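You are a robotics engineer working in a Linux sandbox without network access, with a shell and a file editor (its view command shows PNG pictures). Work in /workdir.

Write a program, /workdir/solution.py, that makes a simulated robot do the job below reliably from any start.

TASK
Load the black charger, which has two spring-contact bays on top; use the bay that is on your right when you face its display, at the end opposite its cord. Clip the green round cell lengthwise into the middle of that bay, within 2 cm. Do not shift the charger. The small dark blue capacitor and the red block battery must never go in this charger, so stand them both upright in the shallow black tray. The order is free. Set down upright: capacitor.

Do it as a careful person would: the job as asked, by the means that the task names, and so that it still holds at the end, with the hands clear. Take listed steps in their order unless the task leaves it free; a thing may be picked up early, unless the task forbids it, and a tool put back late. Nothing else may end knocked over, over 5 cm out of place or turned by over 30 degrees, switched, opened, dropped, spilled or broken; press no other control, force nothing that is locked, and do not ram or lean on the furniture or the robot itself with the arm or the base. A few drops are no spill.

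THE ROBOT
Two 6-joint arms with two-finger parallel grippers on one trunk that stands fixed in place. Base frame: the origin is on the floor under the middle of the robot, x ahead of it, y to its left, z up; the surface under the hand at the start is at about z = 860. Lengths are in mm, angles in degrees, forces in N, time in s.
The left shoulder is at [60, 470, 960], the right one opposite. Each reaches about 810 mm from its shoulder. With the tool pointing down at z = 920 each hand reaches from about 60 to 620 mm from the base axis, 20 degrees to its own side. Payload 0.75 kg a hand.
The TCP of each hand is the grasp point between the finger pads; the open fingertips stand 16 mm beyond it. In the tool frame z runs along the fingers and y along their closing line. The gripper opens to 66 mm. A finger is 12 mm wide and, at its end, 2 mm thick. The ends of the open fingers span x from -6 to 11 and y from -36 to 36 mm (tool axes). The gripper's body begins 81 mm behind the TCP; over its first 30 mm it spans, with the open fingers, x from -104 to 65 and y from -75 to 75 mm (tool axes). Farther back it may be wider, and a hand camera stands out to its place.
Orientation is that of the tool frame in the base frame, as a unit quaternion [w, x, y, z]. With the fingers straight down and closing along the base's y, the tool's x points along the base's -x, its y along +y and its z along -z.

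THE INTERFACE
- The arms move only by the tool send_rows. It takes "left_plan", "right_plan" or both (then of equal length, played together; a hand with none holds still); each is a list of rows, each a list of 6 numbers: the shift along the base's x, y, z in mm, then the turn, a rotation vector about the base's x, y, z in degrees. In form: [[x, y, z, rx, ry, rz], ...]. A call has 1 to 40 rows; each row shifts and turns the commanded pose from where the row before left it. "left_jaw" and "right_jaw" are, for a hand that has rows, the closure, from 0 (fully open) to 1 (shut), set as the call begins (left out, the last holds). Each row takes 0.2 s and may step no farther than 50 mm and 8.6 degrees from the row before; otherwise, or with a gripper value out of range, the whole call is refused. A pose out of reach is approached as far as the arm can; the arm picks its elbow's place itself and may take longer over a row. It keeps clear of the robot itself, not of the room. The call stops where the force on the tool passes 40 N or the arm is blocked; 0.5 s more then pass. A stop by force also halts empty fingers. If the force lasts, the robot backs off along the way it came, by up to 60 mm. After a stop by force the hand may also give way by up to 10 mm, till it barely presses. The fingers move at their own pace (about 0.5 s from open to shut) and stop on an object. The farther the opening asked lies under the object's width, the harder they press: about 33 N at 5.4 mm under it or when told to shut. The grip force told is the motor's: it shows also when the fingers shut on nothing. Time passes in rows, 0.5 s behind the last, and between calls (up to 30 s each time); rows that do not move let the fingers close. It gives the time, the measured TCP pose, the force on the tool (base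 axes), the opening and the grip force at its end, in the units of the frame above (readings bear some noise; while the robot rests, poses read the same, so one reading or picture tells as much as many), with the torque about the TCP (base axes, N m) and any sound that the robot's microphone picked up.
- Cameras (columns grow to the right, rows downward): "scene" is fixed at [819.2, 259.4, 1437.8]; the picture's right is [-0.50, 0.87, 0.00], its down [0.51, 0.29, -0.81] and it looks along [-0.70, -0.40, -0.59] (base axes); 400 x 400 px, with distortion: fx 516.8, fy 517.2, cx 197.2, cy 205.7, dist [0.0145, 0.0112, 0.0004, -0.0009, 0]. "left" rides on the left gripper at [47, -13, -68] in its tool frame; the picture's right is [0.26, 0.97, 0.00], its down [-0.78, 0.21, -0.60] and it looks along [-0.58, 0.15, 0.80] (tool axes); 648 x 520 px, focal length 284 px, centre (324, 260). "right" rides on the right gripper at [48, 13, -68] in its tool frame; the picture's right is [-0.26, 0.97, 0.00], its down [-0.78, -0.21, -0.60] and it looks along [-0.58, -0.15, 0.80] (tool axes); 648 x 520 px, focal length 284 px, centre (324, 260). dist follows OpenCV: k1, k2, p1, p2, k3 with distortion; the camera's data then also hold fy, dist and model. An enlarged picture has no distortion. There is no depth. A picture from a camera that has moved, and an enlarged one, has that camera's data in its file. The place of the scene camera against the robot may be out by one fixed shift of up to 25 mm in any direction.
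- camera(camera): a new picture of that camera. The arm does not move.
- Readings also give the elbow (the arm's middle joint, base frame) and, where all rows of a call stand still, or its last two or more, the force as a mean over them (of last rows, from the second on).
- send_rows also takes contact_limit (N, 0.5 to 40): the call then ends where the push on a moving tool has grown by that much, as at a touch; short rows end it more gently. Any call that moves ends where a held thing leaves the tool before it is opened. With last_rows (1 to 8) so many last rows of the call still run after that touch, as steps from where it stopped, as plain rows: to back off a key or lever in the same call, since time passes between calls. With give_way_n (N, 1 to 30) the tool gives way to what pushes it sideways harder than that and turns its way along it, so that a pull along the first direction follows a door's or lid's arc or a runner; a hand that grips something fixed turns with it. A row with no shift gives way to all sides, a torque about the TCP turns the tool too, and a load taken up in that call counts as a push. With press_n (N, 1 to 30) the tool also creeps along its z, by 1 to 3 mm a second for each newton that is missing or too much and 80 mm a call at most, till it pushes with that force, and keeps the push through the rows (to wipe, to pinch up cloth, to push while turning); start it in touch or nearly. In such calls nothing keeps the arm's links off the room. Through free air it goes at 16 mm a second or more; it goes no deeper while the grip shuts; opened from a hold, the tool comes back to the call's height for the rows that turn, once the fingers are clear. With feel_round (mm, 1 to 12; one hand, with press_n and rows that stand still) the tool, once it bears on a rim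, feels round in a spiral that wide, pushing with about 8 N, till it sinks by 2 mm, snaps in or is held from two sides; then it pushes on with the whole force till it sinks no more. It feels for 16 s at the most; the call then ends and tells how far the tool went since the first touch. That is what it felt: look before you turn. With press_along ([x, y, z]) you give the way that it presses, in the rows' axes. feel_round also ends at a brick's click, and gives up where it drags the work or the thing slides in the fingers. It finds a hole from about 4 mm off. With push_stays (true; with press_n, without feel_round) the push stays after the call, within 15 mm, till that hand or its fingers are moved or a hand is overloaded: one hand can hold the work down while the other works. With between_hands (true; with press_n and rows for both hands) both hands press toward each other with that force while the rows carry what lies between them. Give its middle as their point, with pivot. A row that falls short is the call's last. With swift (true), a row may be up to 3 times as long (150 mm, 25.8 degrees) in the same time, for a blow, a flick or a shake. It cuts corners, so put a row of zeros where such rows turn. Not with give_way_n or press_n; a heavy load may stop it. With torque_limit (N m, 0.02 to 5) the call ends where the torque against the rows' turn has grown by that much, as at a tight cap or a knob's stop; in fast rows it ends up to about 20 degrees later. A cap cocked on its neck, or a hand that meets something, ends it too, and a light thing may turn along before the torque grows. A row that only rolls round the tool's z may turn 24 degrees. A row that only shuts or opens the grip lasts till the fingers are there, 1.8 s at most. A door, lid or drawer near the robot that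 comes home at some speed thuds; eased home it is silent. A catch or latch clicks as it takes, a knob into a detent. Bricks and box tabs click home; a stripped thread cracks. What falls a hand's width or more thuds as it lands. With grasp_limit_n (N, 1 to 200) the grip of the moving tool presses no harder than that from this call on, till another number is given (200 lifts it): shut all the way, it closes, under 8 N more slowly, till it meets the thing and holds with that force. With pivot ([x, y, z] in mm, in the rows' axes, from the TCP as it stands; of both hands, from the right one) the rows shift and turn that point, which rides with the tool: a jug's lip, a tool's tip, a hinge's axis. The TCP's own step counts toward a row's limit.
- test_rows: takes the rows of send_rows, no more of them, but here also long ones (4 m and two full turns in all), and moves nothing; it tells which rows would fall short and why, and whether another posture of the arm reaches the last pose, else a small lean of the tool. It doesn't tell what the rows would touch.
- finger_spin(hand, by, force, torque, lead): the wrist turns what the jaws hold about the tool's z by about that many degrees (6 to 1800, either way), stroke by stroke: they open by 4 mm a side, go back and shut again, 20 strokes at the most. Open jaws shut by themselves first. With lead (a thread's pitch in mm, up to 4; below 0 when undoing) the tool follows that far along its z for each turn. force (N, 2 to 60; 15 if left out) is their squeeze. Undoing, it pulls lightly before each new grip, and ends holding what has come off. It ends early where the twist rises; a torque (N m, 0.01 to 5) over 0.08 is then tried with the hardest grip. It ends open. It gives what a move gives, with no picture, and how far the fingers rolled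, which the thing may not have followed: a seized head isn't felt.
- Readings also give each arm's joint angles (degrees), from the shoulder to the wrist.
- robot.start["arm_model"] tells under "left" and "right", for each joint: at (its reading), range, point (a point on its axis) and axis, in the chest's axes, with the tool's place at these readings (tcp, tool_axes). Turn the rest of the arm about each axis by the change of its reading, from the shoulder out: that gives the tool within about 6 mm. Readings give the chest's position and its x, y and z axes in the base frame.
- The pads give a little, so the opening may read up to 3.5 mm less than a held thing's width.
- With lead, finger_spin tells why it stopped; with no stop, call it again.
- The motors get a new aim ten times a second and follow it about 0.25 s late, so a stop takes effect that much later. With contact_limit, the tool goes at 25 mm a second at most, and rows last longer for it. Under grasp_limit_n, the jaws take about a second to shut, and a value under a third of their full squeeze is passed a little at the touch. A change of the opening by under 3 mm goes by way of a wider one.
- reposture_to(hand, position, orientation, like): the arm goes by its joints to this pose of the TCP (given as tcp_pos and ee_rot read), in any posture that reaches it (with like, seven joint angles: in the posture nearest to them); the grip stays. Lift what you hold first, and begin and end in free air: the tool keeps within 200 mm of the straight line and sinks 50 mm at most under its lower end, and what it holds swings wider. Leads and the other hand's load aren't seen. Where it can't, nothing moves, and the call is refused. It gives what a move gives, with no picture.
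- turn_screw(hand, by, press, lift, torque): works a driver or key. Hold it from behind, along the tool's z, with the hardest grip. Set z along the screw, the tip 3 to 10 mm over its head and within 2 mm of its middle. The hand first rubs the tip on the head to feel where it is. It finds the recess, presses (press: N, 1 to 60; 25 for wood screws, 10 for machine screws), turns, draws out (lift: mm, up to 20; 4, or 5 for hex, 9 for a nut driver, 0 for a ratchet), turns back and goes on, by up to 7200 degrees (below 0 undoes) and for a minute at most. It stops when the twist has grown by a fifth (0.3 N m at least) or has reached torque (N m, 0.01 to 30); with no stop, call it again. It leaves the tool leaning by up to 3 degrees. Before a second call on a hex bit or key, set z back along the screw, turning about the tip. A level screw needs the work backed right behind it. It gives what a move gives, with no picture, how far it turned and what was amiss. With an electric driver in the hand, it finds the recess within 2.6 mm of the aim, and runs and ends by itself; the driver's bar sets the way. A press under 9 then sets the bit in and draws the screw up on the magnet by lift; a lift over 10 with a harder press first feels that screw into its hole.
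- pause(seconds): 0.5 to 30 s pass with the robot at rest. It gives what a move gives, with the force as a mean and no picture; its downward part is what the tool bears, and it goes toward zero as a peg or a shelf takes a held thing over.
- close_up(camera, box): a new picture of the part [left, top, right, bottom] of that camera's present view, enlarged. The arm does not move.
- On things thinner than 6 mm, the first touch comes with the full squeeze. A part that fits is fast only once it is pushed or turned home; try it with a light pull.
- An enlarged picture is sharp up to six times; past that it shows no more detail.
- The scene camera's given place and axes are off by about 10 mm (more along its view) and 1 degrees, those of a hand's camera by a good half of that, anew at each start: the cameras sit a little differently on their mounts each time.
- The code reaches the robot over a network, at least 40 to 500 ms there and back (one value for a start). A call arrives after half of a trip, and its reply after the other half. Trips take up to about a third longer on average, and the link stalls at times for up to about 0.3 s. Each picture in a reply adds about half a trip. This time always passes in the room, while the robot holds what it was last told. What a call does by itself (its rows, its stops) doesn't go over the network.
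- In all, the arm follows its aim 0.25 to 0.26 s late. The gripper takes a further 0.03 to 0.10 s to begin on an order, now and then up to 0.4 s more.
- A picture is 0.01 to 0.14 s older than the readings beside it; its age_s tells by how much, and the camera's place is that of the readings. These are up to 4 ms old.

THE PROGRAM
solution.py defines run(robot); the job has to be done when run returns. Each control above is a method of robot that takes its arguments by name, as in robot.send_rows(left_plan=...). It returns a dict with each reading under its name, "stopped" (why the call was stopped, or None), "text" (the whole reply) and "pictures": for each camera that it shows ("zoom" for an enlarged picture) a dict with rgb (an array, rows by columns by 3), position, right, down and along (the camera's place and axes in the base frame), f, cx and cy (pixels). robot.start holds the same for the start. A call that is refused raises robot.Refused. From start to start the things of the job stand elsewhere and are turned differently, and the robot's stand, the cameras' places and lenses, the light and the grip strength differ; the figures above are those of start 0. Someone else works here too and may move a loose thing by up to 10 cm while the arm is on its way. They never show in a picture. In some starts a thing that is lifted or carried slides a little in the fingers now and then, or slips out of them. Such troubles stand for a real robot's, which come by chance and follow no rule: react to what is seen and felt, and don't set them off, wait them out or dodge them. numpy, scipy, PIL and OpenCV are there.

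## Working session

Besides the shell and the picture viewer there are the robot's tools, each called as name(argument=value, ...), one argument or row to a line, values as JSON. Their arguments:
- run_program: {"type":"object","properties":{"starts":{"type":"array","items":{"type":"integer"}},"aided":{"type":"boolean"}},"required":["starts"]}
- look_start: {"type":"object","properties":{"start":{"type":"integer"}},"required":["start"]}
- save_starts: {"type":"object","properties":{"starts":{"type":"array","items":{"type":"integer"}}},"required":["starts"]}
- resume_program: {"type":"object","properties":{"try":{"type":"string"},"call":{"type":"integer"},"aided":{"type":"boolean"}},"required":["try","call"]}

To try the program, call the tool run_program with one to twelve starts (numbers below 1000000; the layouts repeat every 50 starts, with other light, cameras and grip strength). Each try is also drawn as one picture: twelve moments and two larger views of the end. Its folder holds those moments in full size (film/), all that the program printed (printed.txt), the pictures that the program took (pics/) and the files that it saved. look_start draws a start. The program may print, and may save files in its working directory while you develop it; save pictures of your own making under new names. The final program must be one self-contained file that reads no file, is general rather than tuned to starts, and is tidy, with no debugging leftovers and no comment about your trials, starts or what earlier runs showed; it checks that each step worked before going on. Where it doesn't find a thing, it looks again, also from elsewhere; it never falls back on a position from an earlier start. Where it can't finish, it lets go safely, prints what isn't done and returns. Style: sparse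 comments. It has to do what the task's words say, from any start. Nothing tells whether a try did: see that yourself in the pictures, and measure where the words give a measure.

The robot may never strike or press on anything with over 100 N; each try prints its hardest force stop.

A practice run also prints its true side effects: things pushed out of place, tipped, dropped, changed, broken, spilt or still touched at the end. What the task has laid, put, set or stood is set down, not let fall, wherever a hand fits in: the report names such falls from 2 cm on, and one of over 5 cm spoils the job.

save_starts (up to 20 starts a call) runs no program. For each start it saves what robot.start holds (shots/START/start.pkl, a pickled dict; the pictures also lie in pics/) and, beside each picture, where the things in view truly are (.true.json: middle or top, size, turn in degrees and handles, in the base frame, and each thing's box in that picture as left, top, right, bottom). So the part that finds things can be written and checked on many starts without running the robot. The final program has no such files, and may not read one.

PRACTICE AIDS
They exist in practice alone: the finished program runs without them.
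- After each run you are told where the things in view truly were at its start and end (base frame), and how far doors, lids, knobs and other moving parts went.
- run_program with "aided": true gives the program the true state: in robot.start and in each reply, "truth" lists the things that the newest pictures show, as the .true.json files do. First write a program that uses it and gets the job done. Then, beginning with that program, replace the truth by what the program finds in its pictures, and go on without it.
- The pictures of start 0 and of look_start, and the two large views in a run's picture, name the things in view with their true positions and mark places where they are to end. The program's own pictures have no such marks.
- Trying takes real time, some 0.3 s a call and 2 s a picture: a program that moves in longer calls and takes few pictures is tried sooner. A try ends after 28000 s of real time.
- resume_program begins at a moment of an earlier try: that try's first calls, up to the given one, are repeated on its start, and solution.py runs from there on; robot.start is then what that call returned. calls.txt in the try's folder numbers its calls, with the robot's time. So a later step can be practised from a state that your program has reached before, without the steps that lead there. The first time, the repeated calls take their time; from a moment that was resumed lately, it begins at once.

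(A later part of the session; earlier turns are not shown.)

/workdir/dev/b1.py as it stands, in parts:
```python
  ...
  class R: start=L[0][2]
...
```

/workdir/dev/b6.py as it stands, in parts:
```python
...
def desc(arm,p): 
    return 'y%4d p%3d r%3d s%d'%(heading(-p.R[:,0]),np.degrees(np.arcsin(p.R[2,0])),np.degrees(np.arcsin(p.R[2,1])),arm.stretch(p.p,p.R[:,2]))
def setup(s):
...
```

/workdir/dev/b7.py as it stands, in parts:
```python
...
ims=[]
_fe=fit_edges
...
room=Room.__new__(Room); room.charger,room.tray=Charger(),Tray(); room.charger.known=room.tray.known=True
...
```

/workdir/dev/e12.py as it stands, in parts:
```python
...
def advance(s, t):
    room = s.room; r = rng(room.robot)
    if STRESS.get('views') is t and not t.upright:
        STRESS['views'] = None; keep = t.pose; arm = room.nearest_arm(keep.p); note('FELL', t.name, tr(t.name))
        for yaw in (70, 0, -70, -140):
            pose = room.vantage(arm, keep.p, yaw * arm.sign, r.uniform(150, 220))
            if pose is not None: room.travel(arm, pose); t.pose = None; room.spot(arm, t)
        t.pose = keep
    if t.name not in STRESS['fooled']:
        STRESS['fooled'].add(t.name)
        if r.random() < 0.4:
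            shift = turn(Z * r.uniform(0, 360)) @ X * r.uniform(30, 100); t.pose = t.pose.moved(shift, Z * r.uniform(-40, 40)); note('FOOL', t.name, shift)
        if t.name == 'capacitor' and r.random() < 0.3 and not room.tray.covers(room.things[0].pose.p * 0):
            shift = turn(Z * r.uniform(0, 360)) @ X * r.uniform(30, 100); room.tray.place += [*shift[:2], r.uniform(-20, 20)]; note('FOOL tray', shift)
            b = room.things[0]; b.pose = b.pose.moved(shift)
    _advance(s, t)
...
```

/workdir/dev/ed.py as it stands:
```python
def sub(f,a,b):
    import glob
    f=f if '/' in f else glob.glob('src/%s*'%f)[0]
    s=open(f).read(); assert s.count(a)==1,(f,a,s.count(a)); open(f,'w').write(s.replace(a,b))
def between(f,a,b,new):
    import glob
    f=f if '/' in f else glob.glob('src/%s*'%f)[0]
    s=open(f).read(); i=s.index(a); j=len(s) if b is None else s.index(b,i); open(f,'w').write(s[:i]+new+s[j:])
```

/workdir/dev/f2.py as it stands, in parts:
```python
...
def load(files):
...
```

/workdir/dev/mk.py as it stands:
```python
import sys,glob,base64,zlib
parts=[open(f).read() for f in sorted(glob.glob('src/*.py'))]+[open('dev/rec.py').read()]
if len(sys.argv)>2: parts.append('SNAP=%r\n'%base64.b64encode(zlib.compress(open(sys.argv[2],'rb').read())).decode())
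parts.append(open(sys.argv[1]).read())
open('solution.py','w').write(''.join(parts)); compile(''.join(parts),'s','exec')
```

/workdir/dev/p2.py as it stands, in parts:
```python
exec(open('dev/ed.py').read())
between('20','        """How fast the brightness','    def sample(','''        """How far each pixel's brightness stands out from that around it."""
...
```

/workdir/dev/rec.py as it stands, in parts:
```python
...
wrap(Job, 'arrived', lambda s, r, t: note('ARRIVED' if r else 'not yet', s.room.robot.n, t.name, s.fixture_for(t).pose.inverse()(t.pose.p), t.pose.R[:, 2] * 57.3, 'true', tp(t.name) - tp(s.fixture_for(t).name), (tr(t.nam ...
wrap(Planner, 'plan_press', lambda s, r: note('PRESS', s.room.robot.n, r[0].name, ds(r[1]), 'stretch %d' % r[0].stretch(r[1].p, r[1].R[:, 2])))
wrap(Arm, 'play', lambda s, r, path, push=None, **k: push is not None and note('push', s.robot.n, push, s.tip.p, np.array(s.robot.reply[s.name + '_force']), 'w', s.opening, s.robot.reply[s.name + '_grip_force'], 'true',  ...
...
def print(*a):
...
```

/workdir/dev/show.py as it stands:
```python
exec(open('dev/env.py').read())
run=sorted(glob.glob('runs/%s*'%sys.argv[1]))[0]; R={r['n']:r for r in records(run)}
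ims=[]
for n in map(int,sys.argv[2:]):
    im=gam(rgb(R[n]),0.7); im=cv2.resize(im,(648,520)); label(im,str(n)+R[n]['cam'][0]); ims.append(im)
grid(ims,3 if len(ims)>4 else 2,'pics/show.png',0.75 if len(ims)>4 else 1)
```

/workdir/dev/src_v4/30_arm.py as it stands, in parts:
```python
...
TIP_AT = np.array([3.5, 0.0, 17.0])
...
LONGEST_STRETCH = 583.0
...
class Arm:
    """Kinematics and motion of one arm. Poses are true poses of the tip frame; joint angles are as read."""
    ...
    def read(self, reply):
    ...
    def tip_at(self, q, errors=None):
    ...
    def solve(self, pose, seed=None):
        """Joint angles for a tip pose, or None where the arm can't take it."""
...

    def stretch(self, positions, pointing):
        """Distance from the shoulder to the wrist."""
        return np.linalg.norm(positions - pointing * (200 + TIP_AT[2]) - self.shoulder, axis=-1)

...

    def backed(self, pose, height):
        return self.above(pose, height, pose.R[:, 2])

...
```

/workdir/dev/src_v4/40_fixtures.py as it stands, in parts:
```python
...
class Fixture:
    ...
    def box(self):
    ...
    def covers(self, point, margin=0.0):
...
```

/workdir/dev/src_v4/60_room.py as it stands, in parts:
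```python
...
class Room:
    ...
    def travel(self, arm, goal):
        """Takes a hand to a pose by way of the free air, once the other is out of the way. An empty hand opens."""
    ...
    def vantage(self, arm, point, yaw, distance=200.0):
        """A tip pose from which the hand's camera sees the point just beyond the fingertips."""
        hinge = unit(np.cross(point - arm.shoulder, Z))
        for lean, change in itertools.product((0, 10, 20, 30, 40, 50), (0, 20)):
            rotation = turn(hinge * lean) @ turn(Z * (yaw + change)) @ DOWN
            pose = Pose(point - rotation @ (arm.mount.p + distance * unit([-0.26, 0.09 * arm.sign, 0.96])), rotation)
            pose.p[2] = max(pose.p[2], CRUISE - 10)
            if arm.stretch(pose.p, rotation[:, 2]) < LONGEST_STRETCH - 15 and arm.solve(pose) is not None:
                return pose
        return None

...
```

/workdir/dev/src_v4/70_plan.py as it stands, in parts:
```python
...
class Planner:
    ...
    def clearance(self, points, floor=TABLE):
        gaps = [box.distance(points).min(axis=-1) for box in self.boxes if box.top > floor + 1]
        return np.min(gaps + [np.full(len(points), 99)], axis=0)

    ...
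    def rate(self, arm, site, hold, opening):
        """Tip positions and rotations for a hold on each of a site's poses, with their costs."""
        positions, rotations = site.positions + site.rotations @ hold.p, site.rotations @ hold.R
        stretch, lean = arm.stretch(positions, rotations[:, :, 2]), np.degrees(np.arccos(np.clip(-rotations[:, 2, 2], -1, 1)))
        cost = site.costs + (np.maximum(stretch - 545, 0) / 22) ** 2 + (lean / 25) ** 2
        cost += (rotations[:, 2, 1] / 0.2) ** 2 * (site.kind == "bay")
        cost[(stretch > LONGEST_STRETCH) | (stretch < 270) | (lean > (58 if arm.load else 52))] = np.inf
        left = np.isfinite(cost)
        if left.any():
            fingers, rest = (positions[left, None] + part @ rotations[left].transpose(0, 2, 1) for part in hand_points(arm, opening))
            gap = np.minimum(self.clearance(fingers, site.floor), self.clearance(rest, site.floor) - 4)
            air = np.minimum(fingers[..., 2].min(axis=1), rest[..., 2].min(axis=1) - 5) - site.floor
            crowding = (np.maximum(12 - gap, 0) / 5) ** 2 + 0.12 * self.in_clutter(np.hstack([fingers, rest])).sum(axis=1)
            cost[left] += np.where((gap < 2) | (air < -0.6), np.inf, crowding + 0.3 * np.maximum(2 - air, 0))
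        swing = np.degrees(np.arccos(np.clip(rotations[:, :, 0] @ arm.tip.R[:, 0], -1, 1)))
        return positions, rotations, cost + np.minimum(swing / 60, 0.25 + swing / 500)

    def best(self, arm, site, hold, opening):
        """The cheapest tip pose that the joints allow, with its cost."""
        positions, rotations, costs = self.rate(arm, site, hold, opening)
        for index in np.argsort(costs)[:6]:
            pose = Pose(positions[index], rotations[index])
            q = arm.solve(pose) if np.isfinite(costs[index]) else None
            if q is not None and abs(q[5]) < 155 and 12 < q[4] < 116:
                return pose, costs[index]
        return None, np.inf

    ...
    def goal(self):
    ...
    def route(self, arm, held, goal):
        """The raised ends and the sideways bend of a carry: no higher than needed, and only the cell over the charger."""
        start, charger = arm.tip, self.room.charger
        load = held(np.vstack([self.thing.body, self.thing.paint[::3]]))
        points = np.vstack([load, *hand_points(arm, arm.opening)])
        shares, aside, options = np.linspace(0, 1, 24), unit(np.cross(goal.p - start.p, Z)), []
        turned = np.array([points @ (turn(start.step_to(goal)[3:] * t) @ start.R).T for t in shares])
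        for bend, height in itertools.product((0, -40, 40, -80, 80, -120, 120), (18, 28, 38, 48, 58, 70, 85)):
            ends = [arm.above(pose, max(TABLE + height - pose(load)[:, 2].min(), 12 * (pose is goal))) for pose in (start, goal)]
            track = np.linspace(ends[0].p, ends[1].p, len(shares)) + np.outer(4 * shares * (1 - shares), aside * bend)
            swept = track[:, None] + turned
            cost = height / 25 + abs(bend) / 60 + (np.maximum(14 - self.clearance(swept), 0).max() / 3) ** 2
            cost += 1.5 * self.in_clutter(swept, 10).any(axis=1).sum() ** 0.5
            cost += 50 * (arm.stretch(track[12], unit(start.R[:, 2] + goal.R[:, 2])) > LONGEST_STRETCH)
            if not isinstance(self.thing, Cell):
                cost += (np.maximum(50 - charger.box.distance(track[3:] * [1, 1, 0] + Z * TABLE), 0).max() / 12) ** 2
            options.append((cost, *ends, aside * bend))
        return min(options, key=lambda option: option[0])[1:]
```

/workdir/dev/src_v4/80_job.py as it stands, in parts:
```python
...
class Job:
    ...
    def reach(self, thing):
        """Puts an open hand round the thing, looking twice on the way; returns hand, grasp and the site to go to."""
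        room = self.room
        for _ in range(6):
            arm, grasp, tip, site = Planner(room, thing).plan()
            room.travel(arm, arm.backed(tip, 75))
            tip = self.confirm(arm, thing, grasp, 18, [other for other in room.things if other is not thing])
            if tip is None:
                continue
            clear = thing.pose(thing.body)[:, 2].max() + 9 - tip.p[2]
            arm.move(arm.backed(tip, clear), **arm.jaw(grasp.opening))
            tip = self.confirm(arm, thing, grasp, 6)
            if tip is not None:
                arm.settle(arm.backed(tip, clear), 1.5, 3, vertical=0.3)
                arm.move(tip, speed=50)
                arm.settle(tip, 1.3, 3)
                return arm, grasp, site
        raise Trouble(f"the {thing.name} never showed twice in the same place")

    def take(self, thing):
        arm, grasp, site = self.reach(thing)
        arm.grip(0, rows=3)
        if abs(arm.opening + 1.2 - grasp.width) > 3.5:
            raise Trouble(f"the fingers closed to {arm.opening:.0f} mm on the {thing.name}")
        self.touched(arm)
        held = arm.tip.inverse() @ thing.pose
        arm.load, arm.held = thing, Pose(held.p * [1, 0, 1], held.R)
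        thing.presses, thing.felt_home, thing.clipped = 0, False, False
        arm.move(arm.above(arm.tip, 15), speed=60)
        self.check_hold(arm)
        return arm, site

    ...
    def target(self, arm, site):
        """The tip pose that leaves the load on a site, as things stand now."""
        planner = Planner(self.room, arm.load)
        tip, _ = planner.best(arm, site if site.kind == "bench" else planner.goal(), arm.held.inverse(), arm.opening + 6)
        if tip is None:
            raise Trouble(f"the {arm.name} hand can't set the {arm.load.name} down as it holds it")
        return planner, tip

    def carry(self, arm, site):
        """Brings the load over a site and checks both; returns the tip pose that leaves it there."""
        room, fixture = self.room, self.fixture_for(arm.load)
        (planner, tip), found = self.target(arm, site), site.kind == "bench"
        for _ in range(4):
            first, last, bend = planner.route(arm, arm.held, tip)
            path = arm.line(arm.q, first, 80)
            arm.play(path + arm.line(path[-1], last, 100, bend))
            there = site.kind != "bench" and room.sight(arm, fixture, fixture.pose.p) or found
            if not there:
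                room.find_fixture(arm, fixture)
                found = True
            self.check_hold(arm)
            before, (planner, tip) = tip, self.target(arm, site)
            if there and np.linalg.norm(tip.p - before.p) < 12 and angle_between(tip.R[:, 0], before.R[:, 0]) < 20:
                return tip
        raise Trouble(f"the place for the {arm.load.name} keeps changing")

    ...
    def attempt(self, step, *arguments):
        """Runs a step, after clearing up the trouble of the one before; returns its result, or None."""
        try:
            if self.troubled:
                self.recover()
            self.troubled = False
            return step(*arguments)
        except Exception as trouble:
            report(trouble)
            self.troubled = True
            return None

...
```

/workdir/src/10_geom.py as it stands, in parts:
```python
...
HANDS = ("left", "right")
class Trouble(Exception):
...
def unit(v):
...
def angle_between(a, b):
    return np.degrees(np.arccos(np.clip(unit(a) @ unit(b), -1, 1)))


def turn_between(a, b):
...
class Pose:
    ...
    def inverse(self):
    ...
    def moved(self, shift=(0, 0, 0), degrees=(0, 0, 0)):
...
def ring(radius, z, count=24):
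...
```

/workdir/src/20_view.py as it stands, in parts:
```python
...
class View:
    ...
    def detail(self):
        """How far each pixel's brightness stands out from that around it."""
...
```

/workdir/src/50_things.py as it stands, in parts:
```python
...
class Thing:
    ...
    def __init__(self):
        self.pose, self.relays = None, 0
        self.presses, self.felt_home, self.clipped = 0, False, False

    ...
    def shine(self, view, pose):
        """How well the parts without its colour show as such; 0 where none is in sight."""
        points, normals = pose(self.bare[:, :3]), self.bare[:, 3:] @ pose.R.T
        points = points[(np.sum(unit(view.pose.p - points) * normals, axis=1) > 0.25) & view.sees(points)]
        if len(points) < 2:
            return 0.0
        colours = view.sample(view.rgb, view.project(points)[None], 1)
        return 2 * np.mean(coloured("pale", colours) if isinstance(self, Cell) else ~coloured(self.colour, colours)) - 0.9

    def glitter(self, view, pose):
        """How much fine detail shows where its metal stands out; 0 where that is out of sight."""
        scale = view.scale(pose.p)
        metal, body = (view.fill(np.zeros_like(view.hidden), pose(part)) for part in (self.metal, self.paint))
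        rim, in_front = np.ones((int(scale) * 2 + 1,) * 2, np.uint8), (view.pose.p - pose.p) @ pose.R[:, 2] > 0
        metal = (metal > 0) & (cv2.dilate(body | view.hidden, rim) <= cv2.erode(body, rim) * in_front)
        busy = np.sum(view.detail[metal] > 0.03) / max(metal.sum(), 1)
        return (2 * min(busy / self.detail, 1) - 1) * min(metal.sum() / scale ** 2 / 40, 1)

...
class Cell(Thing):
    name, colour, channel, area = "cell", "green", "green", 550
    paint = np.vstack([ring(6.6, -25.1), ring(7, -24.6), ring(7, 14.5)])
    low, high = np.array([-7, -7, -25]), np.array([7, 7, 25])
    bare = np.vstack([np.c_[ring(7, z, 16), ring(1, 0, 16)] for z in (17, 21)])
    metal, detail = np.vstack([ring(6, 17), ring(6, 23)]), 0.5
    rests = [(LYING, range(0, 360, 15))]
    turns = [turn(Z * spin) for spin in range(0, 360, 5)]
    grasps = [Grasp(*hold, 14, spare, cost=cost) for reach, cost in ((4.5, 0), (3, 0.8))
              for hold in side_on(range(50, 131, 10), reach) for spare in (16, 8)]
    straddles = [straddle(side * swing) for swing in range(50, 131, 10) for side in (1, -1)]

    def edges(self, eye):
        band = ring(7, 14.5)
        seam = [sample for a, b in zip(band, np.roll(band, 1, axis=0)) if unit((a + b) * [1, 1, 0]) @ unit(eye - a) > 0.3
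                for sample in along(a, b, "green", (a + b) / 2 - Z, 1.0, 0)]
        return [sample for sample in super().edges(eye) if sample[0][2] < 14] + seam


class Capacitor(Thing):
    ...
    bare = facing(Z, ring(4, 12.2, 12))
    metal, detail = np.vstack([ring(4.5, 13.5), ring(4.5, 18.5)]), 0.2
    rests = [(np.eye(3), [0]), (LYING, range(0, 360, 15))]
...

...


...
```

View /workdir/pics/show.png

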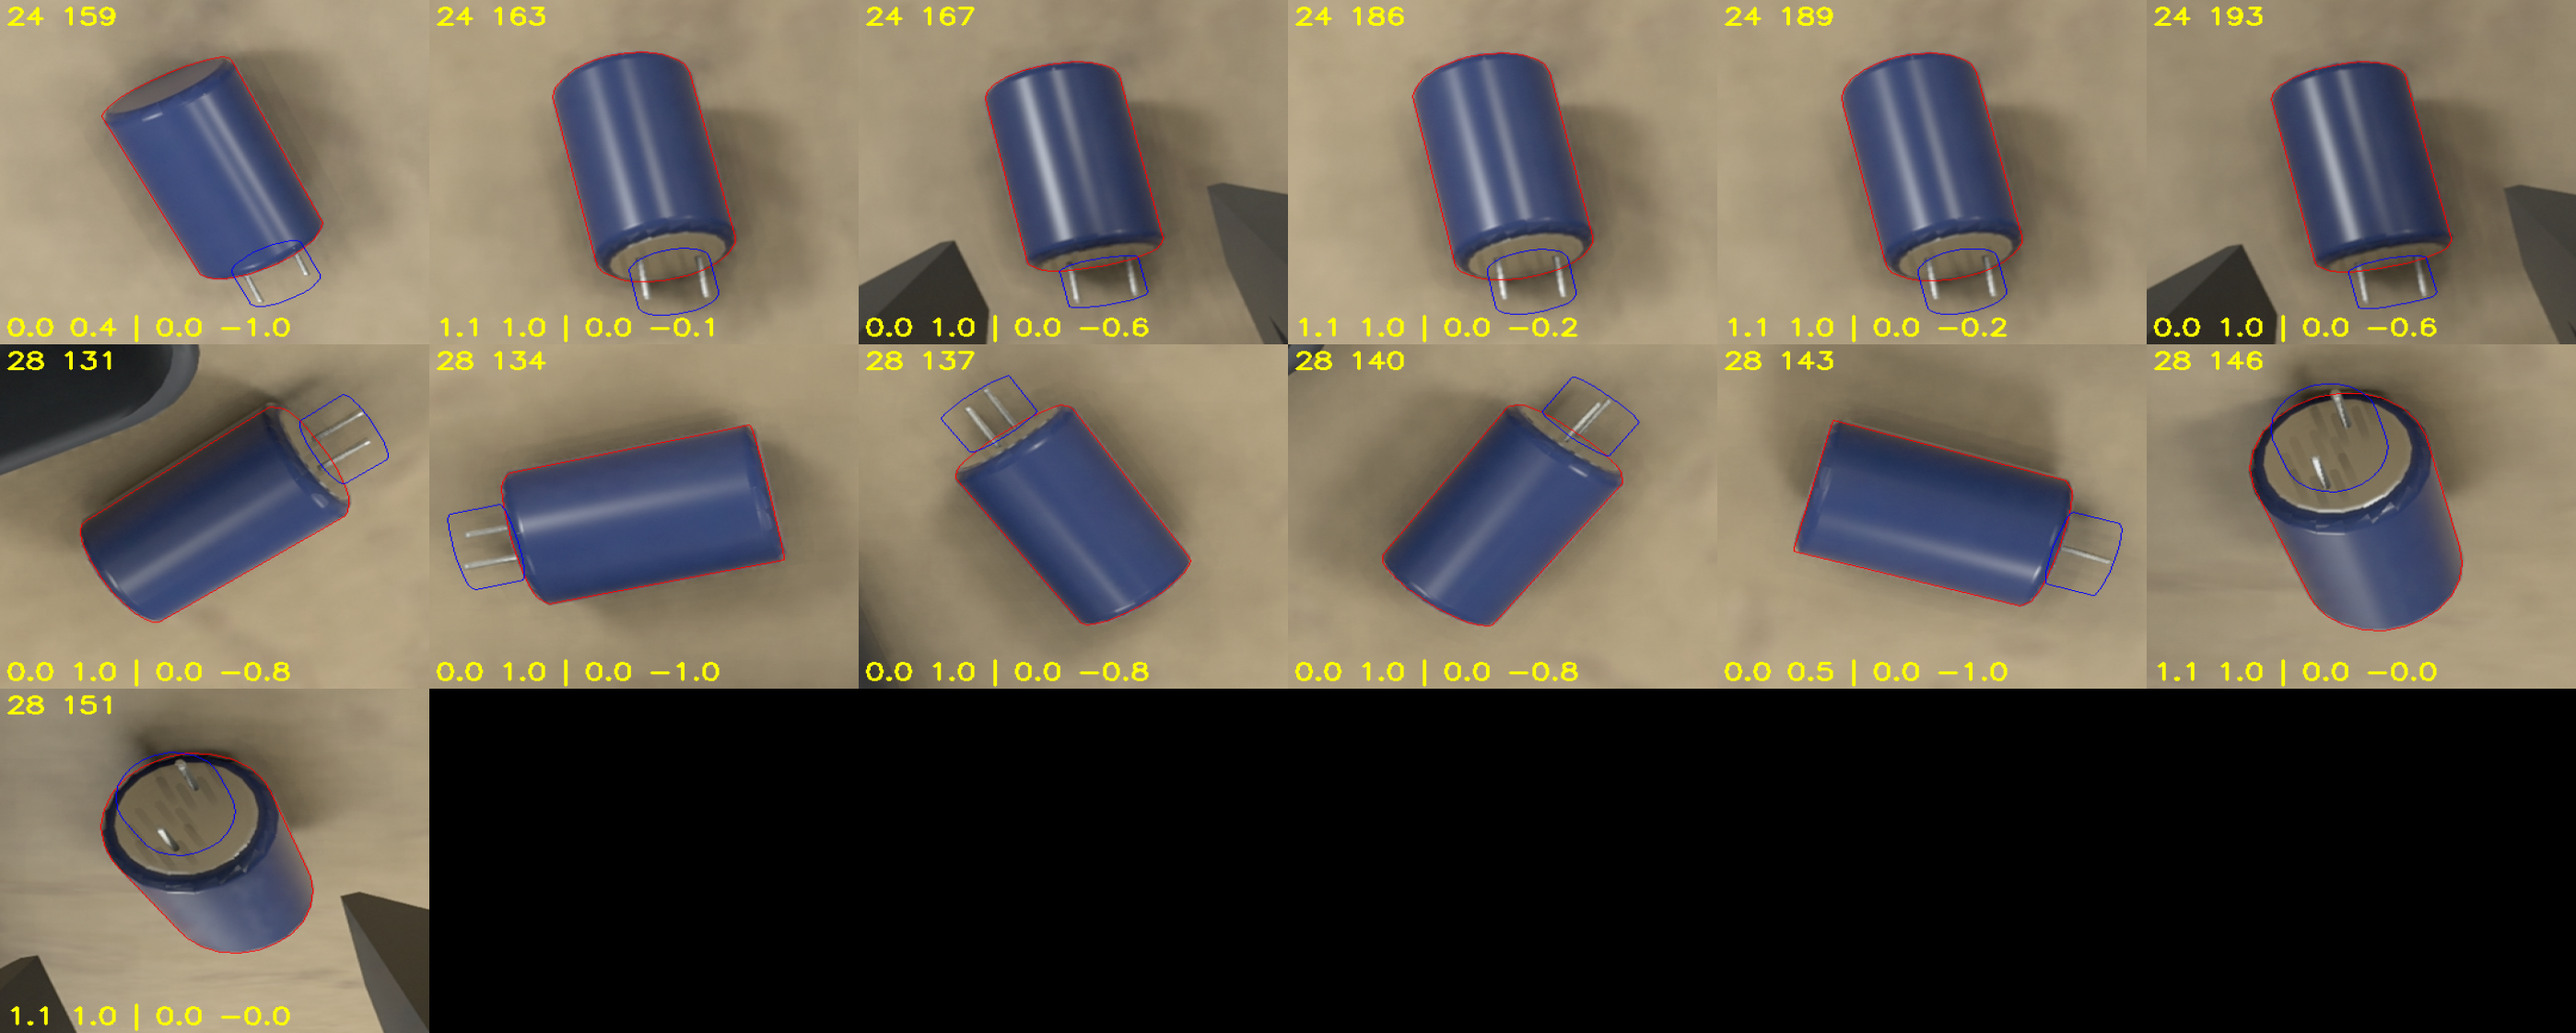

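```bash
cd /workdir && cat > dev/p3.py <<'E'
exec(open('dev/ed.py').read())
sub('50','view.detail[metal] > 0.03','view.detail[metal] > 0.02')
sub('50','ring(6, 23)]), 0.5','ring(6, 23)]), 0.4'); sub('50','ring(4.5, 18.5)]), 0.2','ring(4.5, 18.5)]), 0.25')
sub('50','normals, axis=1) > 0.25)','normals, axis=1) > 0.33)')
sub('50','self.pose, self.relays = None, 0','self.pose, self.relays, self.approaches = None, 0, []')
between('30','    def stretch(','    def backed(','''    def posture(self, positions, rotations):
        """For tip poses: the distance from shoulder to wrist, the wrist's bend, and how far it is rolled either way."""
        pointing = rotations[..., 2]
        span = positions - pointing * (200 + TIP_AT[2]) - self.shoulder
        stretch = np.linalg.norm(span, axis=-1)
        upper, lower = (np.linalg.norm(self.pivots[2] - self.pivots[end]) for end in (1, 4))
        droop = np.arccos(np.clip((lower ** 2 + stretch ** 2 - upper ** 2) / (2 * lower * stretch), -1, 1))[..., None]
        forearm = np.cos(droop) * unit(span) + np.sin(droop) * unit(np.cross(span, np.cross(span, Z)))
        roll = angle_between(np.cross(forearm, pointing), rotations[..., 1])
        return stretch, angle_between(forearm, pointing) - self.errors[4], roll

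    def above(self, pose, height, way=Z):
        """A pose raised by a height along a way; drawn in or leant back where the arm couldn't take it otherwise."""
        limit = max(self.posture(pose.p, pose.R)[0], LONGEST_STRETCH - 10)
        pose, inward = pose.moved(way * height / way[2]), unit((self.shoulder - pose.p) * [1, 1, 0])
        pose = pose.moved(1.08 * max(self.posture(pose.p, pose.R)[0] - limit, 0) * inward)
        for _ in range(20):
            if self.posture(pose.p, pose.R)[1] > 120:
                pose = pose.moved(degrees=np.cross(Z, inward))
        return pose

''')
sub('10','np.clip(unit(a) @ unit(b), -1, 1)','np.clip(np.sum(unit(a) * unit(b), axis=-1), -1, 1)')
sub('60','arm.stretch(pose.p, rotation[:, 2]) <','arm.posture(pose.p, rotation)[0] <')
between('70','        stretch, lean = arm','        left = np.isfinite','''        (stretch, bend, roll), lean = arm.posture(positions, rotations), angle_between(rotations[..., 2], -Z)
        cost = site.costs + (np.maximum(stretch - 545, 0) / 22) ** 2 + (np.maximum(bend - 100, 0) / 10) ** 2 + (lean / 25) ** 2
        cost += (rotations[:, 2, 1] / 0.2) ** 2 * (site.kind == "bay")
        if site.kind == "here":
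            cost += 2 * np.maximum(sum(np.sum(rotations * tried, axis=(1, 2)) > 2.8 for tried in self.thing.approaches) - 2, 0)
        cost[(stretch > LONGEST_STRETCH) | (stretch < 270) | (lean > (58 if arm.load else 52))] = np.inf
        cost[(bend < 12) | (bend > (119 if arm.load else 115)) | (roll > 156)] = np.inf
''')
sub('70','swing = np.degrees(np.arccos(np.clip(rotations[:, :, 0] @ arm.tip.R[:, 0], -1, 1)))','swing = angle_between(rotations[..., 0], arm.tip.R[:, 0])')
between('70','            q = arm.solve(pose) if np.isfinite','                return pose, costs','''            if np.isfinite(costs[index]) and arm.solve(pose) is not None:
''')
sub('70','''            cost += 50 * (arm.stretch(track[12], unit(start.R[:, 2] + goal.R[:, 2])) > LONGEST_STRETCH)''','''            cost += 50 * (arm.posture(track[12], turn_between(start.R[:, 2], start.R[:, 2] + goal.R[:, 2]) @ start.R)[0] > LONGEST_STRETCH)''')
sub('80','''            room.travel(arm, arm.backed(tip, 75))
''','''            thing.approaches.append(tip.R)
            room.travel(arm, arm.backed(tip, 75))
''')
sub('80','thing.presses, thing.felt_home, thing.clipped = 0, False, False','thing.approaches, thing.presses, thing.felt_home, thing.clipped = [], 0, False, False')
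between('80','        tip, _ = planner.best(arm, site if','    def carry(','''        site = site if site.kind == "bench" else planner.goal()
        for tilt in (0, 5, -5):
            tip, _ = planner.best(arm, site, arm.held.moved(degrees=Y * tilt).inverse(), arm.opening + 6)
            if tip is not None:
                return planner, tip
        raise Trouble(f"the {arm.name} hand can't set the {arm.load.name} down as it holds it")

''')
sub('80','''            self.troubled = True
            return None''','''            self.troubled = not self.troubled or any(arm.load for arm in self.room.arms)
            return None''')
sub('dev/rec.py',"r[0].stretch(r[1].p, r[1].R[:, 2])","r[0].posture(r[1].p, r[1].R)[0]")
sub('dev/b6.py',"'y%4d p%3d r%3d s%d'","'y%4d p%3d r%3d s%d b%d'"); sub('dev/b6.py',"arm.stretch(p.p,p.R[:,2]))","*arm.posture(p.p,p.R)[:2])")
E
python3 dev/p3.py; grep -n "stretch(" src/*.py; cat > dev/t3.py <<'E'
exec(open('dev/env.py').read())
class RB: start=pickle.load(open('shots/23/start.pkl','rb'))
for nm in HANDS:
  a=Arm(RB,nm)
  for q in ([87.85,24.9,87.23,-46.89,78.61,110.22],[45.42,35.2,73.16,-12.99,117.96,-15.4],[45,10,60,50,100,-150]):
    p=a.tip_at(np.array(q)); print(q,a.posture(p.p,p.R)); b=a.backed(p,70); print('   ',a.solve(b))
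E
python3 dev/t3.py; python3 dev/b7.py 027_start23 b 98 102 150 | grep -v guess; python3 dev/b6.py 3 9 14 15 34 33 11 27 10 39 12 25
```

```text
[87.85, 24.9, 87.23, -46.89, 78.61, 110.22] (np.float64(477.075114426803), np.float64(78.61050111651873), np.float64(110.74522489644059))
    [ 96.67  23.56  75.48 -44.28  93.84 106.85]
[45.42, 35.2, 73.16, -12.99, 117.96, -15.4] (np.float64(518.1078580611397), np.float64(117.99121171016529), np.float64(15.439102213366215))
    [ 49.01  29.22  62.76 -12.77 119.38 -11.17]
[45, 10, 60, 50, 100, -150] (np.float64(554.0543172863515), np.float64(100.28528562668485), np.float64(149.85305988662088))
    [  29.8    11.81   42.52   59.18  119.31 -145.45]
[87.85, 24.9, 87.23, -46.89, 78.61, 110.22] (np.float64(477.01852773836066), np.float64(78.62364193076289), np.float64(110.75343652707936))
    [ 96.67  23.57  75.47 -44.27  93.84 106.85]
[45.42, 35.2, 73.16, -12.99, 117.96, -15.4] (np.float64(518.0722647002658), np.float64(117.99918862781718), np.float64(15.441042068967349))
    [ 49.01  29.23  62.75 -12.77 119.39 -11.17]
[45, 10, 60, 50, 100, -150] (np.float64(554.077060287798), np.float64(100.2879946177054), np.float64(149.8377688933322))
    [  29.8    11.8    42.54   59.18  119.31 -145.46]
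98 (array([269.59,  65.29, 870.76]), array([-0.61, -0.79,  0.  ]))
102 (array([270.24,  65.92, 868.04]), array([-0.61, -0.79, -0.  ]))
150 (array([269.67,  65.3 , 869.03]), array([-0.62, -0.79,  0.02]))
3 batt l 4.2 o46 y   5 p  0 r  0 s400 b61 > bench [304   0 882] y   0 p  0 r  0 s547 b79 3.2s
3 batt r 0.0 o46 y   0 p  0 r  0 s547 b79 > tray [ 398 -250  886] y   0 p  0 r  0 s427 b63 1.5s
3 capa l 4.6 o35 y   0 p  0 r  0 s536 b75 > bench [304   0 872] y   0 p  0 r  0 s544 b77 1.4s
3 capa r 0.5 o35 y   0 p  0 r  0 s544 b77 > tray [ 462 -250  876] y   0 p  0 r  0 s476 b67 1.1s
3 cell r 11.8 o22 y  98 p-28 r-14 s291 b21 > bay [498   0 911] y 100 p-14 r-19 s572 b61 9.1s
9 batt l 4.1 o46 y   1 p  0 r  0 s464 b67 > bench [304   0 882] y   0 p  0 r  0 s547 b79 3.0s
9 batt r 0.0 o46 y   0 p  0 r  0 s547 b79 > tray [ 398 -250  886] y   0 p  0 r  0 s427 b63 2.2s
9 capa l 4.7 o35 y   0 p  0 r  0 s542 b76 > bench [304   0 872] y   0 p  0 r  0 s544 b77 1.6s
9 capa r 0.5 o35 y   0 p  0 r  0 s544 b77 > tray [ 462 -250  876] y   0 p  0 r  0 s476 b67 1.6s
9 cell l 8.2 o30 y -98 p-28 r 14 s565 b44 > bay [498   0 911] y -90 p-44 r  0 s552 b55 9.6s
14 batt l 4.3 o46 y  15 p  0 r  0 s354 b58 > bench [260  -8 882] y   0 p  0 r  0 s536 b77 3.2s
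14 batt r 0.0 o46 y   0 p  0 r  0 s522 b74 > tray [ 348 -200  886] y   0 p  0 r  0 s419 b63 2.6s
14 capa r 2.6 o35 y  70 p-15 r  0 s564 b65 > tray [ 412 -200  876] y   0 p-15 r  0 s419 b49 1.5s
14 cell l 5.6 o22 y -90 p  0 r 19 s480 b56 > bay [448  50 911] y -90 p-14 r  0 s557 b73 8.7s
15 batt l 4.7 o46 y -14 p  0 r  0 s426 b63 > bench [292  12 882] y   0 p  0 r  0 s531 b76 2.7s
15 batt r 0.1 o46 y   0 p  0 r  0 s552 b80 > tray [ 398 -250  886] y   0 p  0 r  0 s427 b63 2.3s
15 capa l 4.9 o35 y   0 p  0 r  0 s536 b75 > bench [292  12 872] y   0 p  0 r  0 s528 b74 1.7s
15 capa r 0.6 o35 y   0 p  0 r  0 s549 b78 > tray [ 462 -250  876] y   0 p  0 r  0 s476 b67 1.4s
15 cell l 4.6 o30 y  90 p 19 r  0 s545 b58 > bay [498   0 911] y  87 p 33 r -4 s561 b56 2.1s
34 batt l 4.4 o46 y -43 p  0 r  0 s429 b63 > bench [304   0 882] y   0 p  0 r  0 s547 b79 2.6s
34 batt r 0.0 o46 y   0 p  0 r  0 s547 b79 > tray [ 398 -150  886] y   0 p  0 r  0 s487 b70 2.0s
34 capa l 5.0 o35 y   0 p  0 r  0 s491 b68 > bench [304   0 872] y   0 p  0 r  0 s544 b77 2.0s
34 capa r 0.5 o35 y   0 p  0 r  0 s544 b77 > tray [ 462 -150  876] y   0 p  0 r  0 s530 b74 1.3s
34 cell l 5.3 o22 y -90 p  0 r 19 s485 b55 > bay [498 100 911] y -90 p-14 r  4 s549 b69 7.3s
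33 batt l 4.2 o46 y   3 p  0 r  0 s459 b66 > bench [304   0 882] y   0 p  0 r  0 s547 b79 3.2s
33 batt r 0.0 o46 y   0 p  0 r  0 s547 b79 > tray [ 398 -200  886] y   0 p  0 r  0 s455 b66 2.2s
33 capa r 4.2 o35 y  19 p-30 r  0 s554 b55 > tray [ 462 -200  876] y -10 p-30 r  0 s426 b44 0.9s
33 cell r 8.3 o30 y  90 p -9 r -4 s546 b66 > bench [304   0 867] y  30 p-10 r  0 s512 b62 7.5s
33 cell l 2.8 o30 y  30 p  9 r  0 s542 b76 > bay [498  50 911] y  89 p 23 r -4 s555 b63 1.9s
11 batt l 4.3 o37 y  33 p  0 r  0 s422 b62 > bench [260  -8 882] y   0 p  0 r  0 s536 b77 3.2s
11 batt r 0.0 o37 y   0 p  0 r  0 s522 b74 > tray [ 348 -250  886] y   0 p  0 r  0 s389 b60 2.4s
11 capa r 2.8 o35 y  70 p-15 r  0 s560 b64 > tray [ 426 -250  876] y -19 p-15 r  0 s413 b52 1.4s
11 cell r 4.9 o30 y  90 p-30 r  0 s482 b50 > bay [448   0 911] y  95 p-15 r -9 s564 b66 1.9s
27 batt l 4.3 o46 y -18 p  0 r  0 s349 b57 > bench [260  -8 882] y   0 p  0 r  0 s536 b77 3.2s
27 batt r 0.0 o46 y   0 p  0 r  0 s522 b74 > tray [ 348 -200  886] y   0 p  0 r  0 s420 b63 2.5s
27 capa r 4.7 o35 y  80 p-30 r  0 s558 b47 > tray [ 412 -200  876] y -10 p-30 r  0 s393 b44 1.4s
27 cell r 6.6 o30 y -90 p  0 r  0 s554 b78 > bench [260  -8 867] y -30 p  0 r  0 s517 b71 8.3s
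27 cell l 1.7 o30 y -30 p  0 r  0 s531 b74 > bay [448  50 911] y -90 p-14 r  0 s557 b73 1.8s
10 batt l 4.3 o37 y -23 p  0 r  0 s387 b60 > bench [260  -8 882] y   0 p  0 r  0 s536 b76 2.4s
10 batt r 0.0 o37 y   0 p  0 r  0 s522 b74 > tray [ 348 -150  886] y   0 p  0 r  0 s453 b66 1.7s
10 capa l 5.3 o35 y -59 p  0 r  0 s461 b64 > bench [260  -8 872] y   0 p  0 r  0 s533 b75 1.4s
10 capa r 0.9 o35 y   0 p  0 r  0 s519 b72 > tray [ 426 -150  876] y   0 p  0 r  0 s503 b70 1.0s
10 cell l 3.8 o30 y  88 p  9 r-10 s563 b65 > bay [448 100 911] y  90 p 24 r  0 s501 b59 1.5s
39 batt l 5.2 o46 y -28 p  0 r  0 s396 b60 > bench [324   0 882] y   0 p  0 r  0 s556 b81 3.0s
39 batt r 0.3 o46 y   0 p  0 r  0 s556 b80 > tray [ 348 -150  886] y   0 p  0 r  0 s453 b66 2.9s
39 capa l 5.1 o35 y   0 p  0 r  0 s473 b66 > bench [324   0 872] y   0 p  0 r  0 s553 b79 1.8s
39 capa r 0.7 o35 y   0 p  0 r  0 s553 b78 > tray [ 412 -150  876] y   0 p  0 r  0 s493 b69 1.1s
39 cell l 1.6 o30 y -90 p  0 r  0 s538 b75 > bay [448 100 911] y -90 p-14 r  0 s525 b68 1.9s
12 batt l 4.3 o37 y -24 p  0 r  0 s440 b64 > bench [260  -8 882] y   0 p  0 r  0 s536 b77 3.0s
12 batt r 0.0 o37 y   0 p  0 r  0 s522 b74 > tray [ 348 -250  886] y   0 p  0 r  0 s389 b60 2.2s
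12 capa l 5.0 o35 y   0 p  0 r  0 s533 b75 > bench [260  -8 872] y   0 p  0 r  0 s533 b75 2.2s
12 capa r 0.9 o35 y   0 p  0 r  0 s519 b72 > tray [ 426 -250  876] y   0 p  0 r  0 s446 b63 1.3s
12 cell r 5.3 o30 y  92 p-29 r -4 s300 b25 > bay [448   0 911] y  95 p-15 r -9 s564 b66 10.5s
25 batt l 4.1 o37 y  -2 p  0 r  0 s409 b61 > bench [256  16 882] y   0 p  0 r  0 s513 b73 3.7s
25 batt r 0.0 o37 y   0 p  0 r  0 s542 b78 > tray [ 348 -200  886] y   0 p  0 r  0 s419 b63 2.7s
25 capa l 4.9 o35 y   0 p  0 r  0 s365 b56 > bench [256  16 872] y   0 p  0 r  0 s510 b71 2.3s
25 capa r 0.9 o35 y   0 p  0 r  0 s539 b76 > tray [ 426 -200  876] y   0 p  0 r  0 s473 b66 1.5s
25 cell l 2.6 o30 y  90 p  9 r  0 s558 b70 > bay [448  50 911] y  90 p 24 r  0 s531 b62 2.2s
```

```bash
cd /workdir && awk '($2>=224 && $2<=300) || ($1=="PRINT" && $3>=224 && $3<300) || $1=="FELL"' runs/027_start22/notes.txt | grep -v "False$" | cut -c1-150 | grep -v "^settle"; echo; sed -n '/FELL cell/,$p' runs/027_start24/notes.txt | grep -v "False$" | cut -c1-150 | grep -v "^settle" | head -70;  python3 dev/show.py 027_start22 231 245 255 275 345 
```

```text
    ~ 224 rechargeable cell 416 -3 908 yaw -171.0 tilt 157
grip 225 0.0 25.5 [454.   -5.3 931.8] y-91 p-25 r4
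PRINT TROUBLE 225 dropped on purpose
LAY 226 model [-67.1 -40.2 -37. ] true [-14.  -3.  25.] [894.0, 922.0]
grip 227 7.8 0.0 [454.2  -5.3 932.2] y-91 p-25 r4
spot 231 left cell True [423.4  -6.5 906.1] z [-0.2  1.  -0.2] err [ 7.4 -3.5 -1.9]
learn 233 left charger share 0.87 128 miss [-0.2 -0.1 -3.1  0.3 -0.2  0.3] surprise 15.0 True [436.5  -2.5  -1. ]
spot 235 left cell True [422.4  -5.3 906. ] z [-0.2  1.  -0.2] err [ 6.4 -2.3 -2. ]
FELL cell {'centre': [416.0, -3.0, 908.0], 'yaw': -171.0, 'tilt': 157, 'foot_top_z': [894.0, 922.0]}
spot 238 left cell True [422.9  -5.5 907. ] z [-0.2  1.  -0.2] err [ 6.9 -2.5 -1. ]
spot 241 left cell True [422.4  -5.5 906.6] z [-0.2  1.  -0.2] err [ 6.4 -2.5 -1.4]
spot 245 left cell True [422.1  -5.4 909. ] z [-0.2  1.  -0.2] err [ 6.1 -2.4  1. ]
spot 249 left cell True [422.1  -4.7 908.6] z [-0.2  1.  -0.2] err [ 6.1 -1.7  0.6]
PLAN 249 cell right open 30 [422.2  -4.5 904.5] y-76 p28 r1 bay cost 4.1
spot 253 right cell True [422.8  -6.5 905.8] z [-0.2  0.9 -0.3] err [ 6.8 -3.5 -2.2]
spot 254 right battery True [ 350.1 -249.2  886.2] z [0. 0. 1.] err [ 2.1 -0.2 -1.8]
spot 255 right capacitor True [ 414.2 -252.1  874.7] z [0. 0. 1.] err [ 1.2 -3.1 -4.3]
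PRINT TROUBLE 255 no hand has a safe way to move the cell
learn 258 right charger share 0.99 142 miss [ 0.6 -0.8 -1.9 -0.2 -0.2 -0.1] surprise 2.5 True [435.2  -4.2  -1. ]
spot 260 right cell True [421.5  -7.2 907. ] z [-0.2  0.9 -0.2] err [ 5.5 -4.2 -1. ]
PLAN 260 cell right open 30 [421.4  -6.5 905.5] y-77 p26 r0 bay cost 3.0
spot 263 right cell True [421.2  -6.4 906.5] z [-0.2  1.  -0.2] err [ 5.2 -3.4 -1.5]
spot 264 right battery True [ 347.6 -250.4  884.8] z [0. 0. 1.] err [-0.4 -1.4 -3.2]
spot 265 right capacitor True [ 412.2 -251.5  875.2] z [0. 0. 1.] err [-0.8 -2.5 -3.8]
PRINT TROUBLE 265 no hand has a safe way to move the cell
learn 268 right charger share 0.99 143 miss [-0.   0.3 -0.2 -0.2 -0.1 -0.1] surprise 0.6 True [435.3  -4.1  -1.1]
spot 270 right cell True [421.5  -7.1 907. ] z [-0.2  0.9 -0.2] err [ 5.5 -4.1 -1. ]
PLAN 270 cell right open 30 [421.4  -6.3 905.5] y-76 p26 r1 bay cost 3.0
spot 273 right cell True [421.4  -7.  906.6] z [-0.2  1.  -0.2] err [ 5.4 -4.  -1.4]
spot 274 right battery True [ 348.2 -251.6  885. ] z [0. 0. 1.] err [ 0.2 -2.6 -3. ]
spot 275 right capacitor True [ 413.3 -252.5  875.2] z [0. 0. 1.] err [ 0.3 -3.5 -3.8]
spot 278 right cell True [421.4  -7.1 907.1] z [-0.2  1.  -0.2] err [ 5.4 -4.1 -0.9]
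    ~ 283 CHARGER 431 0 883 yaw 0.0 tilt 0
grip 283 13.0 33.0 [422.4  -5.2 905.8] y-75 p28 r2
hold 286 share 0.87 46 [ 0.3  0.  -1.1] z [44.2 -0.2 36.4] err [ 4.7 -3.4 -1.3] w 13.0
route 286 [420.7  -6.1 929.2] y-75 p28 r2 > [452.9  -4.3 930.8] y-87 p25 r5 [ 0. -0.  0.]
learn 289 right charger share 0.99 100 miss [-0.3  0.2 -1.1 -0.1 -0.2  0.1] surprise 3.0 True [434.3  -4.8  -1.2]
hold 291 share 0.85 46 [ 0.3 -0.1 -1.1] z [44.   0.1 36.7] err [ 3.7 -5.9 -2.2] w 13.0
LAY 294 model [16.9  1.   7.1] true [16.  0. 28.] [896.0, 925.0]
    ~ 295 rechargeable cell 448 1 908 yaw 177.0 tilt 164
grip 295 17.7 0.1 [451.6  -4.1 908.7] y-87 p25 r5
learn 299 right charger share 0.98 131 miss [ 1.1  0.3 -0.6  0.  -0.1  0. ] surprise 2.1 True [435.2  -4.6  -1.2]

FELL cell {'centre': [399.0, 91.0, 910.0], 'yaw': -34.0, 'tilt': 60, 'foot_top_z': [900.0, 919.0]}
spot 259 left cell True [391.7  98.6 909.9] z [ 0.6  0.8 -0. ] err [-7.3  7.6 -0.1]
spot 262 left cell True [392.4  98.6 910.2] z [ 0.6  0.8 -0. ] err [-6.6  7.6  0.2]
spot 266 left cell True [392.4  97.9 910. ] z [0.6 0.8 0. ] err [-6.6  6.9  0. ]
spot 270 left cell True [392.2  98.2 911.6] z [0.6 0.8 0. ] err [-6.8  7.2  1.6]
PLAN 270 cell left open 30 [392.6  99.4 905.4] y-124 p11 r-1 bay cost 1.1
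spot 273 left cell True [393.2  98.2 911. ] z [0.6 0.8 0. ] err [-5.8  7.2  1. ]
spot 274 left battery True [ 342.1 -143.8  888.8] z [ 0. -0.  1.] err [-6.9  6.2  0.8]
spot 275 left capacitor True [ 405.2 -151.2  876.4] z [0. 0. 1.] err [-6.8  2.8 -2.6]
spot 278 left cell True [392.2  98.6 910.9] z [0.6 0.8 0. ] err [-6.8  7.6  0.9]
grip 285 12.6 24.0 [393.7  99.6 905.8] y-124 p10 r-1
hold 288 share 1.00 43 [ 0.3  0.1 -5.3] z [56.3  0.2 10.7] err [-5.8  7.8  0.8] w 12.6
route 288 [395.5  97.5 925.5] y-124 p10 r0 > [440.9 105.7 926.1] y-89 p-3 r0 [ 0. -0.  0.]
learn 291 left charger share 1.00 131 miss [-0.2  0.4  1.4 -0.3  0.3  0. ] surprise 5.2 True [425.1 105.4  -0.3]
hold 293 share 1.00 43 [ 0.4 -0.1 -5.6] z [56.3 -0.  10.8] err [-5.8  5.2  0.3] w 12.6
LAY 295 model [17.   0.7  9. ] true [17.  1. 28.] [896.0, 926.0]
    ~ 296 rechargeable cell 447 101 908 yaw 21.0 tilt 61
grip 296 17.6 0.0 [442.  106.  906.9] y-90 p-3 r0
learn 300 left charger share 1.00 138 miss [ 0.4  0.2  0.2 -0.2  0.2  0.3] surprise 0.5 True [425.6 105.5  -0. ]
spot 302 left cell True [442.  106.9 908.3] z [ 0.   1.  -0.2] err [-5.   5.9  0.3]
not yet 302 cell [16.4  1.4  5.8] [ 0.1 56.5 -9.4] true [17.  1. 25.] [893.0, 923.0]
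PRESS 302 left [443.1 105.5 908.8] y-90 p0 r0 stretch 554
learn 305 left charger share 0.99 155 miss [ 0.   0.1  1.3 -0.4  0.2 -0.1] surprise 7.0 True [426.7 104.7  -0.1]
spot 307 left cell True [443.4 105.7 908.6] z [ 0.   1.  -0.2] err [-3.6  4.7  0.6]
push 310 [ 0.  1. -4.] [444.8  91.4 917.6] [ 5.1 -6.6 -2.8] w 8.8 0.2 true [17.  1. 25.]
    ~ 311 CHARGER 430 101 883 yaw 0.0 tilt 0
push 311 [ 0.   1.7 -7. ] [445.2  94.4 914.7] [ 13.1 -14.8   3.4] w 8.9 0.6 true [18.  0. 23.]
push 312 [  0.    2.5 -10. ] [444.8  97.7 911.9] [ 15.6 -16.7   3.4] w 8.7 0.1 true [18.  0. 22.]
    ~ 313 CHARGER 429 101 883 yaw 0.0 tilt 0
push 313 [  0.    3.2 -13. ] [445.6  98.3 903. ] [-16.   15.1   6.6] w 12.8 24.3 true [20.  1. 20.]
    ~ 314 CHARGER 430 99 883 yaw 0.0 tilt 0
    ~ 315 CHARGER 431 98 883 yaw 0.0 tilt 0
HOME False [444.1  90.6 908.8] rise 8.3
push 319 [-0. -1. -4.] [445.  119.5 907.9] [10.9 -7.5 12.5] w 7.6 0.4 true [18.  1. 20.]
HOME True [444.2 118.6 908.8] rise 0.0
learn 324 left charger share 1.00 157 miss [ 0.9 -2.   0.4 -0.2  0.2  0.2] surprise 3.3 True [427.7 102.5   0.1]
spot 326 left cell True [444.8 103.5 903.7] z [0. 1. 0.] err [-4.2  4.5  0.7]
learn 328 left charger share 1.00 158 miss [-0.   0.4  0.  -0.1  0.3  0. ] surprise 0.8 True [427.6 102.7   0.2]
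spot 330 left cell True [444.7 104.  903.9] z [0. 1. 0.] err [-4.3  5.   0.9]
not yet 330 cell [17.1  1.3  1.4] [ 0.1 57.3  1.8] true [18.  1. 20.] [896.0, 910.0]
PRESS 330 left [444.6 102.7 908.7] y-89 p0 r4 stretch 543
learn 333 left charger share 1.00 127 miss [ 1.  -0.8  1.5 -0.3  0.2  0. ] surprise 17.0 True [428.4 102.7  -0.1]
spot 335 left cell True [446.4 102.8 904.4] z [0. 1. 0.] err [-2.6  3.8  1.4]
push 342 [-0. -1. -4.] [445.8 115.9 908. ] [-2.8  3.9  7.8] w 8.8 0.9 true [18.  1. 20.]
HOME True [445.4 116.7 908.7] rise 1.6
push 348 [ 0.  1. -4.] [445.4  89.5 907.8] [ 14.3 -16.7  15. ] w 7.2 0.8 true [18.  1. 20.]
HOME True [445.4  88.7 908.7] rise 0.0
learn 353 left charger share 1.00 127 miss [ 0.3 -0.3 -0.  -0.1  0.2 -0.1] surprise 0.2 True [428.7 102.5  -0.1]
spot 355 left cell True [445.  103.4 903.1] z [0. 1. 0.] err [-3.   4.4  0.1]
learn 357 left charger share 1.00 127 miss [-0.4  0.1 -1.8  0.1  0.3 -0. ] surprise 15.1 True [428.2 102.5  -0.1]
spot 359 left cell True [444.4 103.4 901.5] z [0. 1. 0.] err [-3.6  4.4 -1.5]
ARRIVED 359 cell [16.2  1.  -1. ] [ 0.1 57.3  2.3] true [17.  1. 20.] [895.0, 910.0]
learn 363 right tray share 0.93 84 miss [ 0.2  0.2 -1.1 -0.   1.1  0.1] surprise 2.1 True [ 378.5 -145.9   -0.2]
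spot 365 right battery True [ 347.9 -145.9  886.4] z [0. 0. 1.] err [-1.1  4.1 -1.6]
ARRIVED 365 battery [-30.6  -0.1   4.4] [ 0.1  0.2 57.3] true [-31.   0.  17.] [864.0, 912.0]
learn 367 right tray share 0.94 83 miss [-2.  -0.7 -0.4 -0.2 -0.2 -0.3] surprise 2.1 True [ 378.  -146.2   -0.3]
spot 369 right capacitor True [ 410.6 -151.3  876.6] z [-0.  0.  1.] err [-1.4  2.7 -2.4]
ARRIVED 369 capacitor [32.6 -4.9 -5.4] [-0.5  0.1 57.3] true [32. -4.  8.] [864.0, 895.0]
learn 373 left charger share 0.99 143 miss [-1.   1.2 -0.  -0.1  0.4  0.1] surprise 5.5 True [427.9 102.5  -0.1]
spot 375 left cell True [445.  103.6 901.9] z [ 0.  1. -0.] err [-3.   4.6 -1.1]
ARRIVED 375 cell [17.2  1.1 -0.6] [ 0.6 57.3 -0.2] true [17.  1. 20.] [895.0, 910.0]
PRINT Done: the battery in the tray
PRINT Done: the capacitor in the tray
PRINT Done: the cell in the charger
END 376 572.9
```

```bash
cd /workdir && cat > dev/p4.py <<'E'
exec(open('dev/ed.py').read())
sub('70','if box.top > floor + 1]','if box.top > floor + 5]')
sub('50','((4.5, 0), (3, 0.8))','((4.5, 0), (3, 0.8), (1, 4))')
sub('dev/e12.py'," and not room.tray.covers(room.things[0].pose.p * 0)","")
E
python3 dev/p4.py; python3 dev/mk.py dev/e12.py; cat >> dev/rep.py <<'E'
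    import pickle
    T=pickle.load(open(d+'/rec.pkl','rb'))[-1]['truth']
    print('   tilts',[T[k]['tilt'] for k in ('capacitor','block battery')])
E
```

```text
(no output)
```

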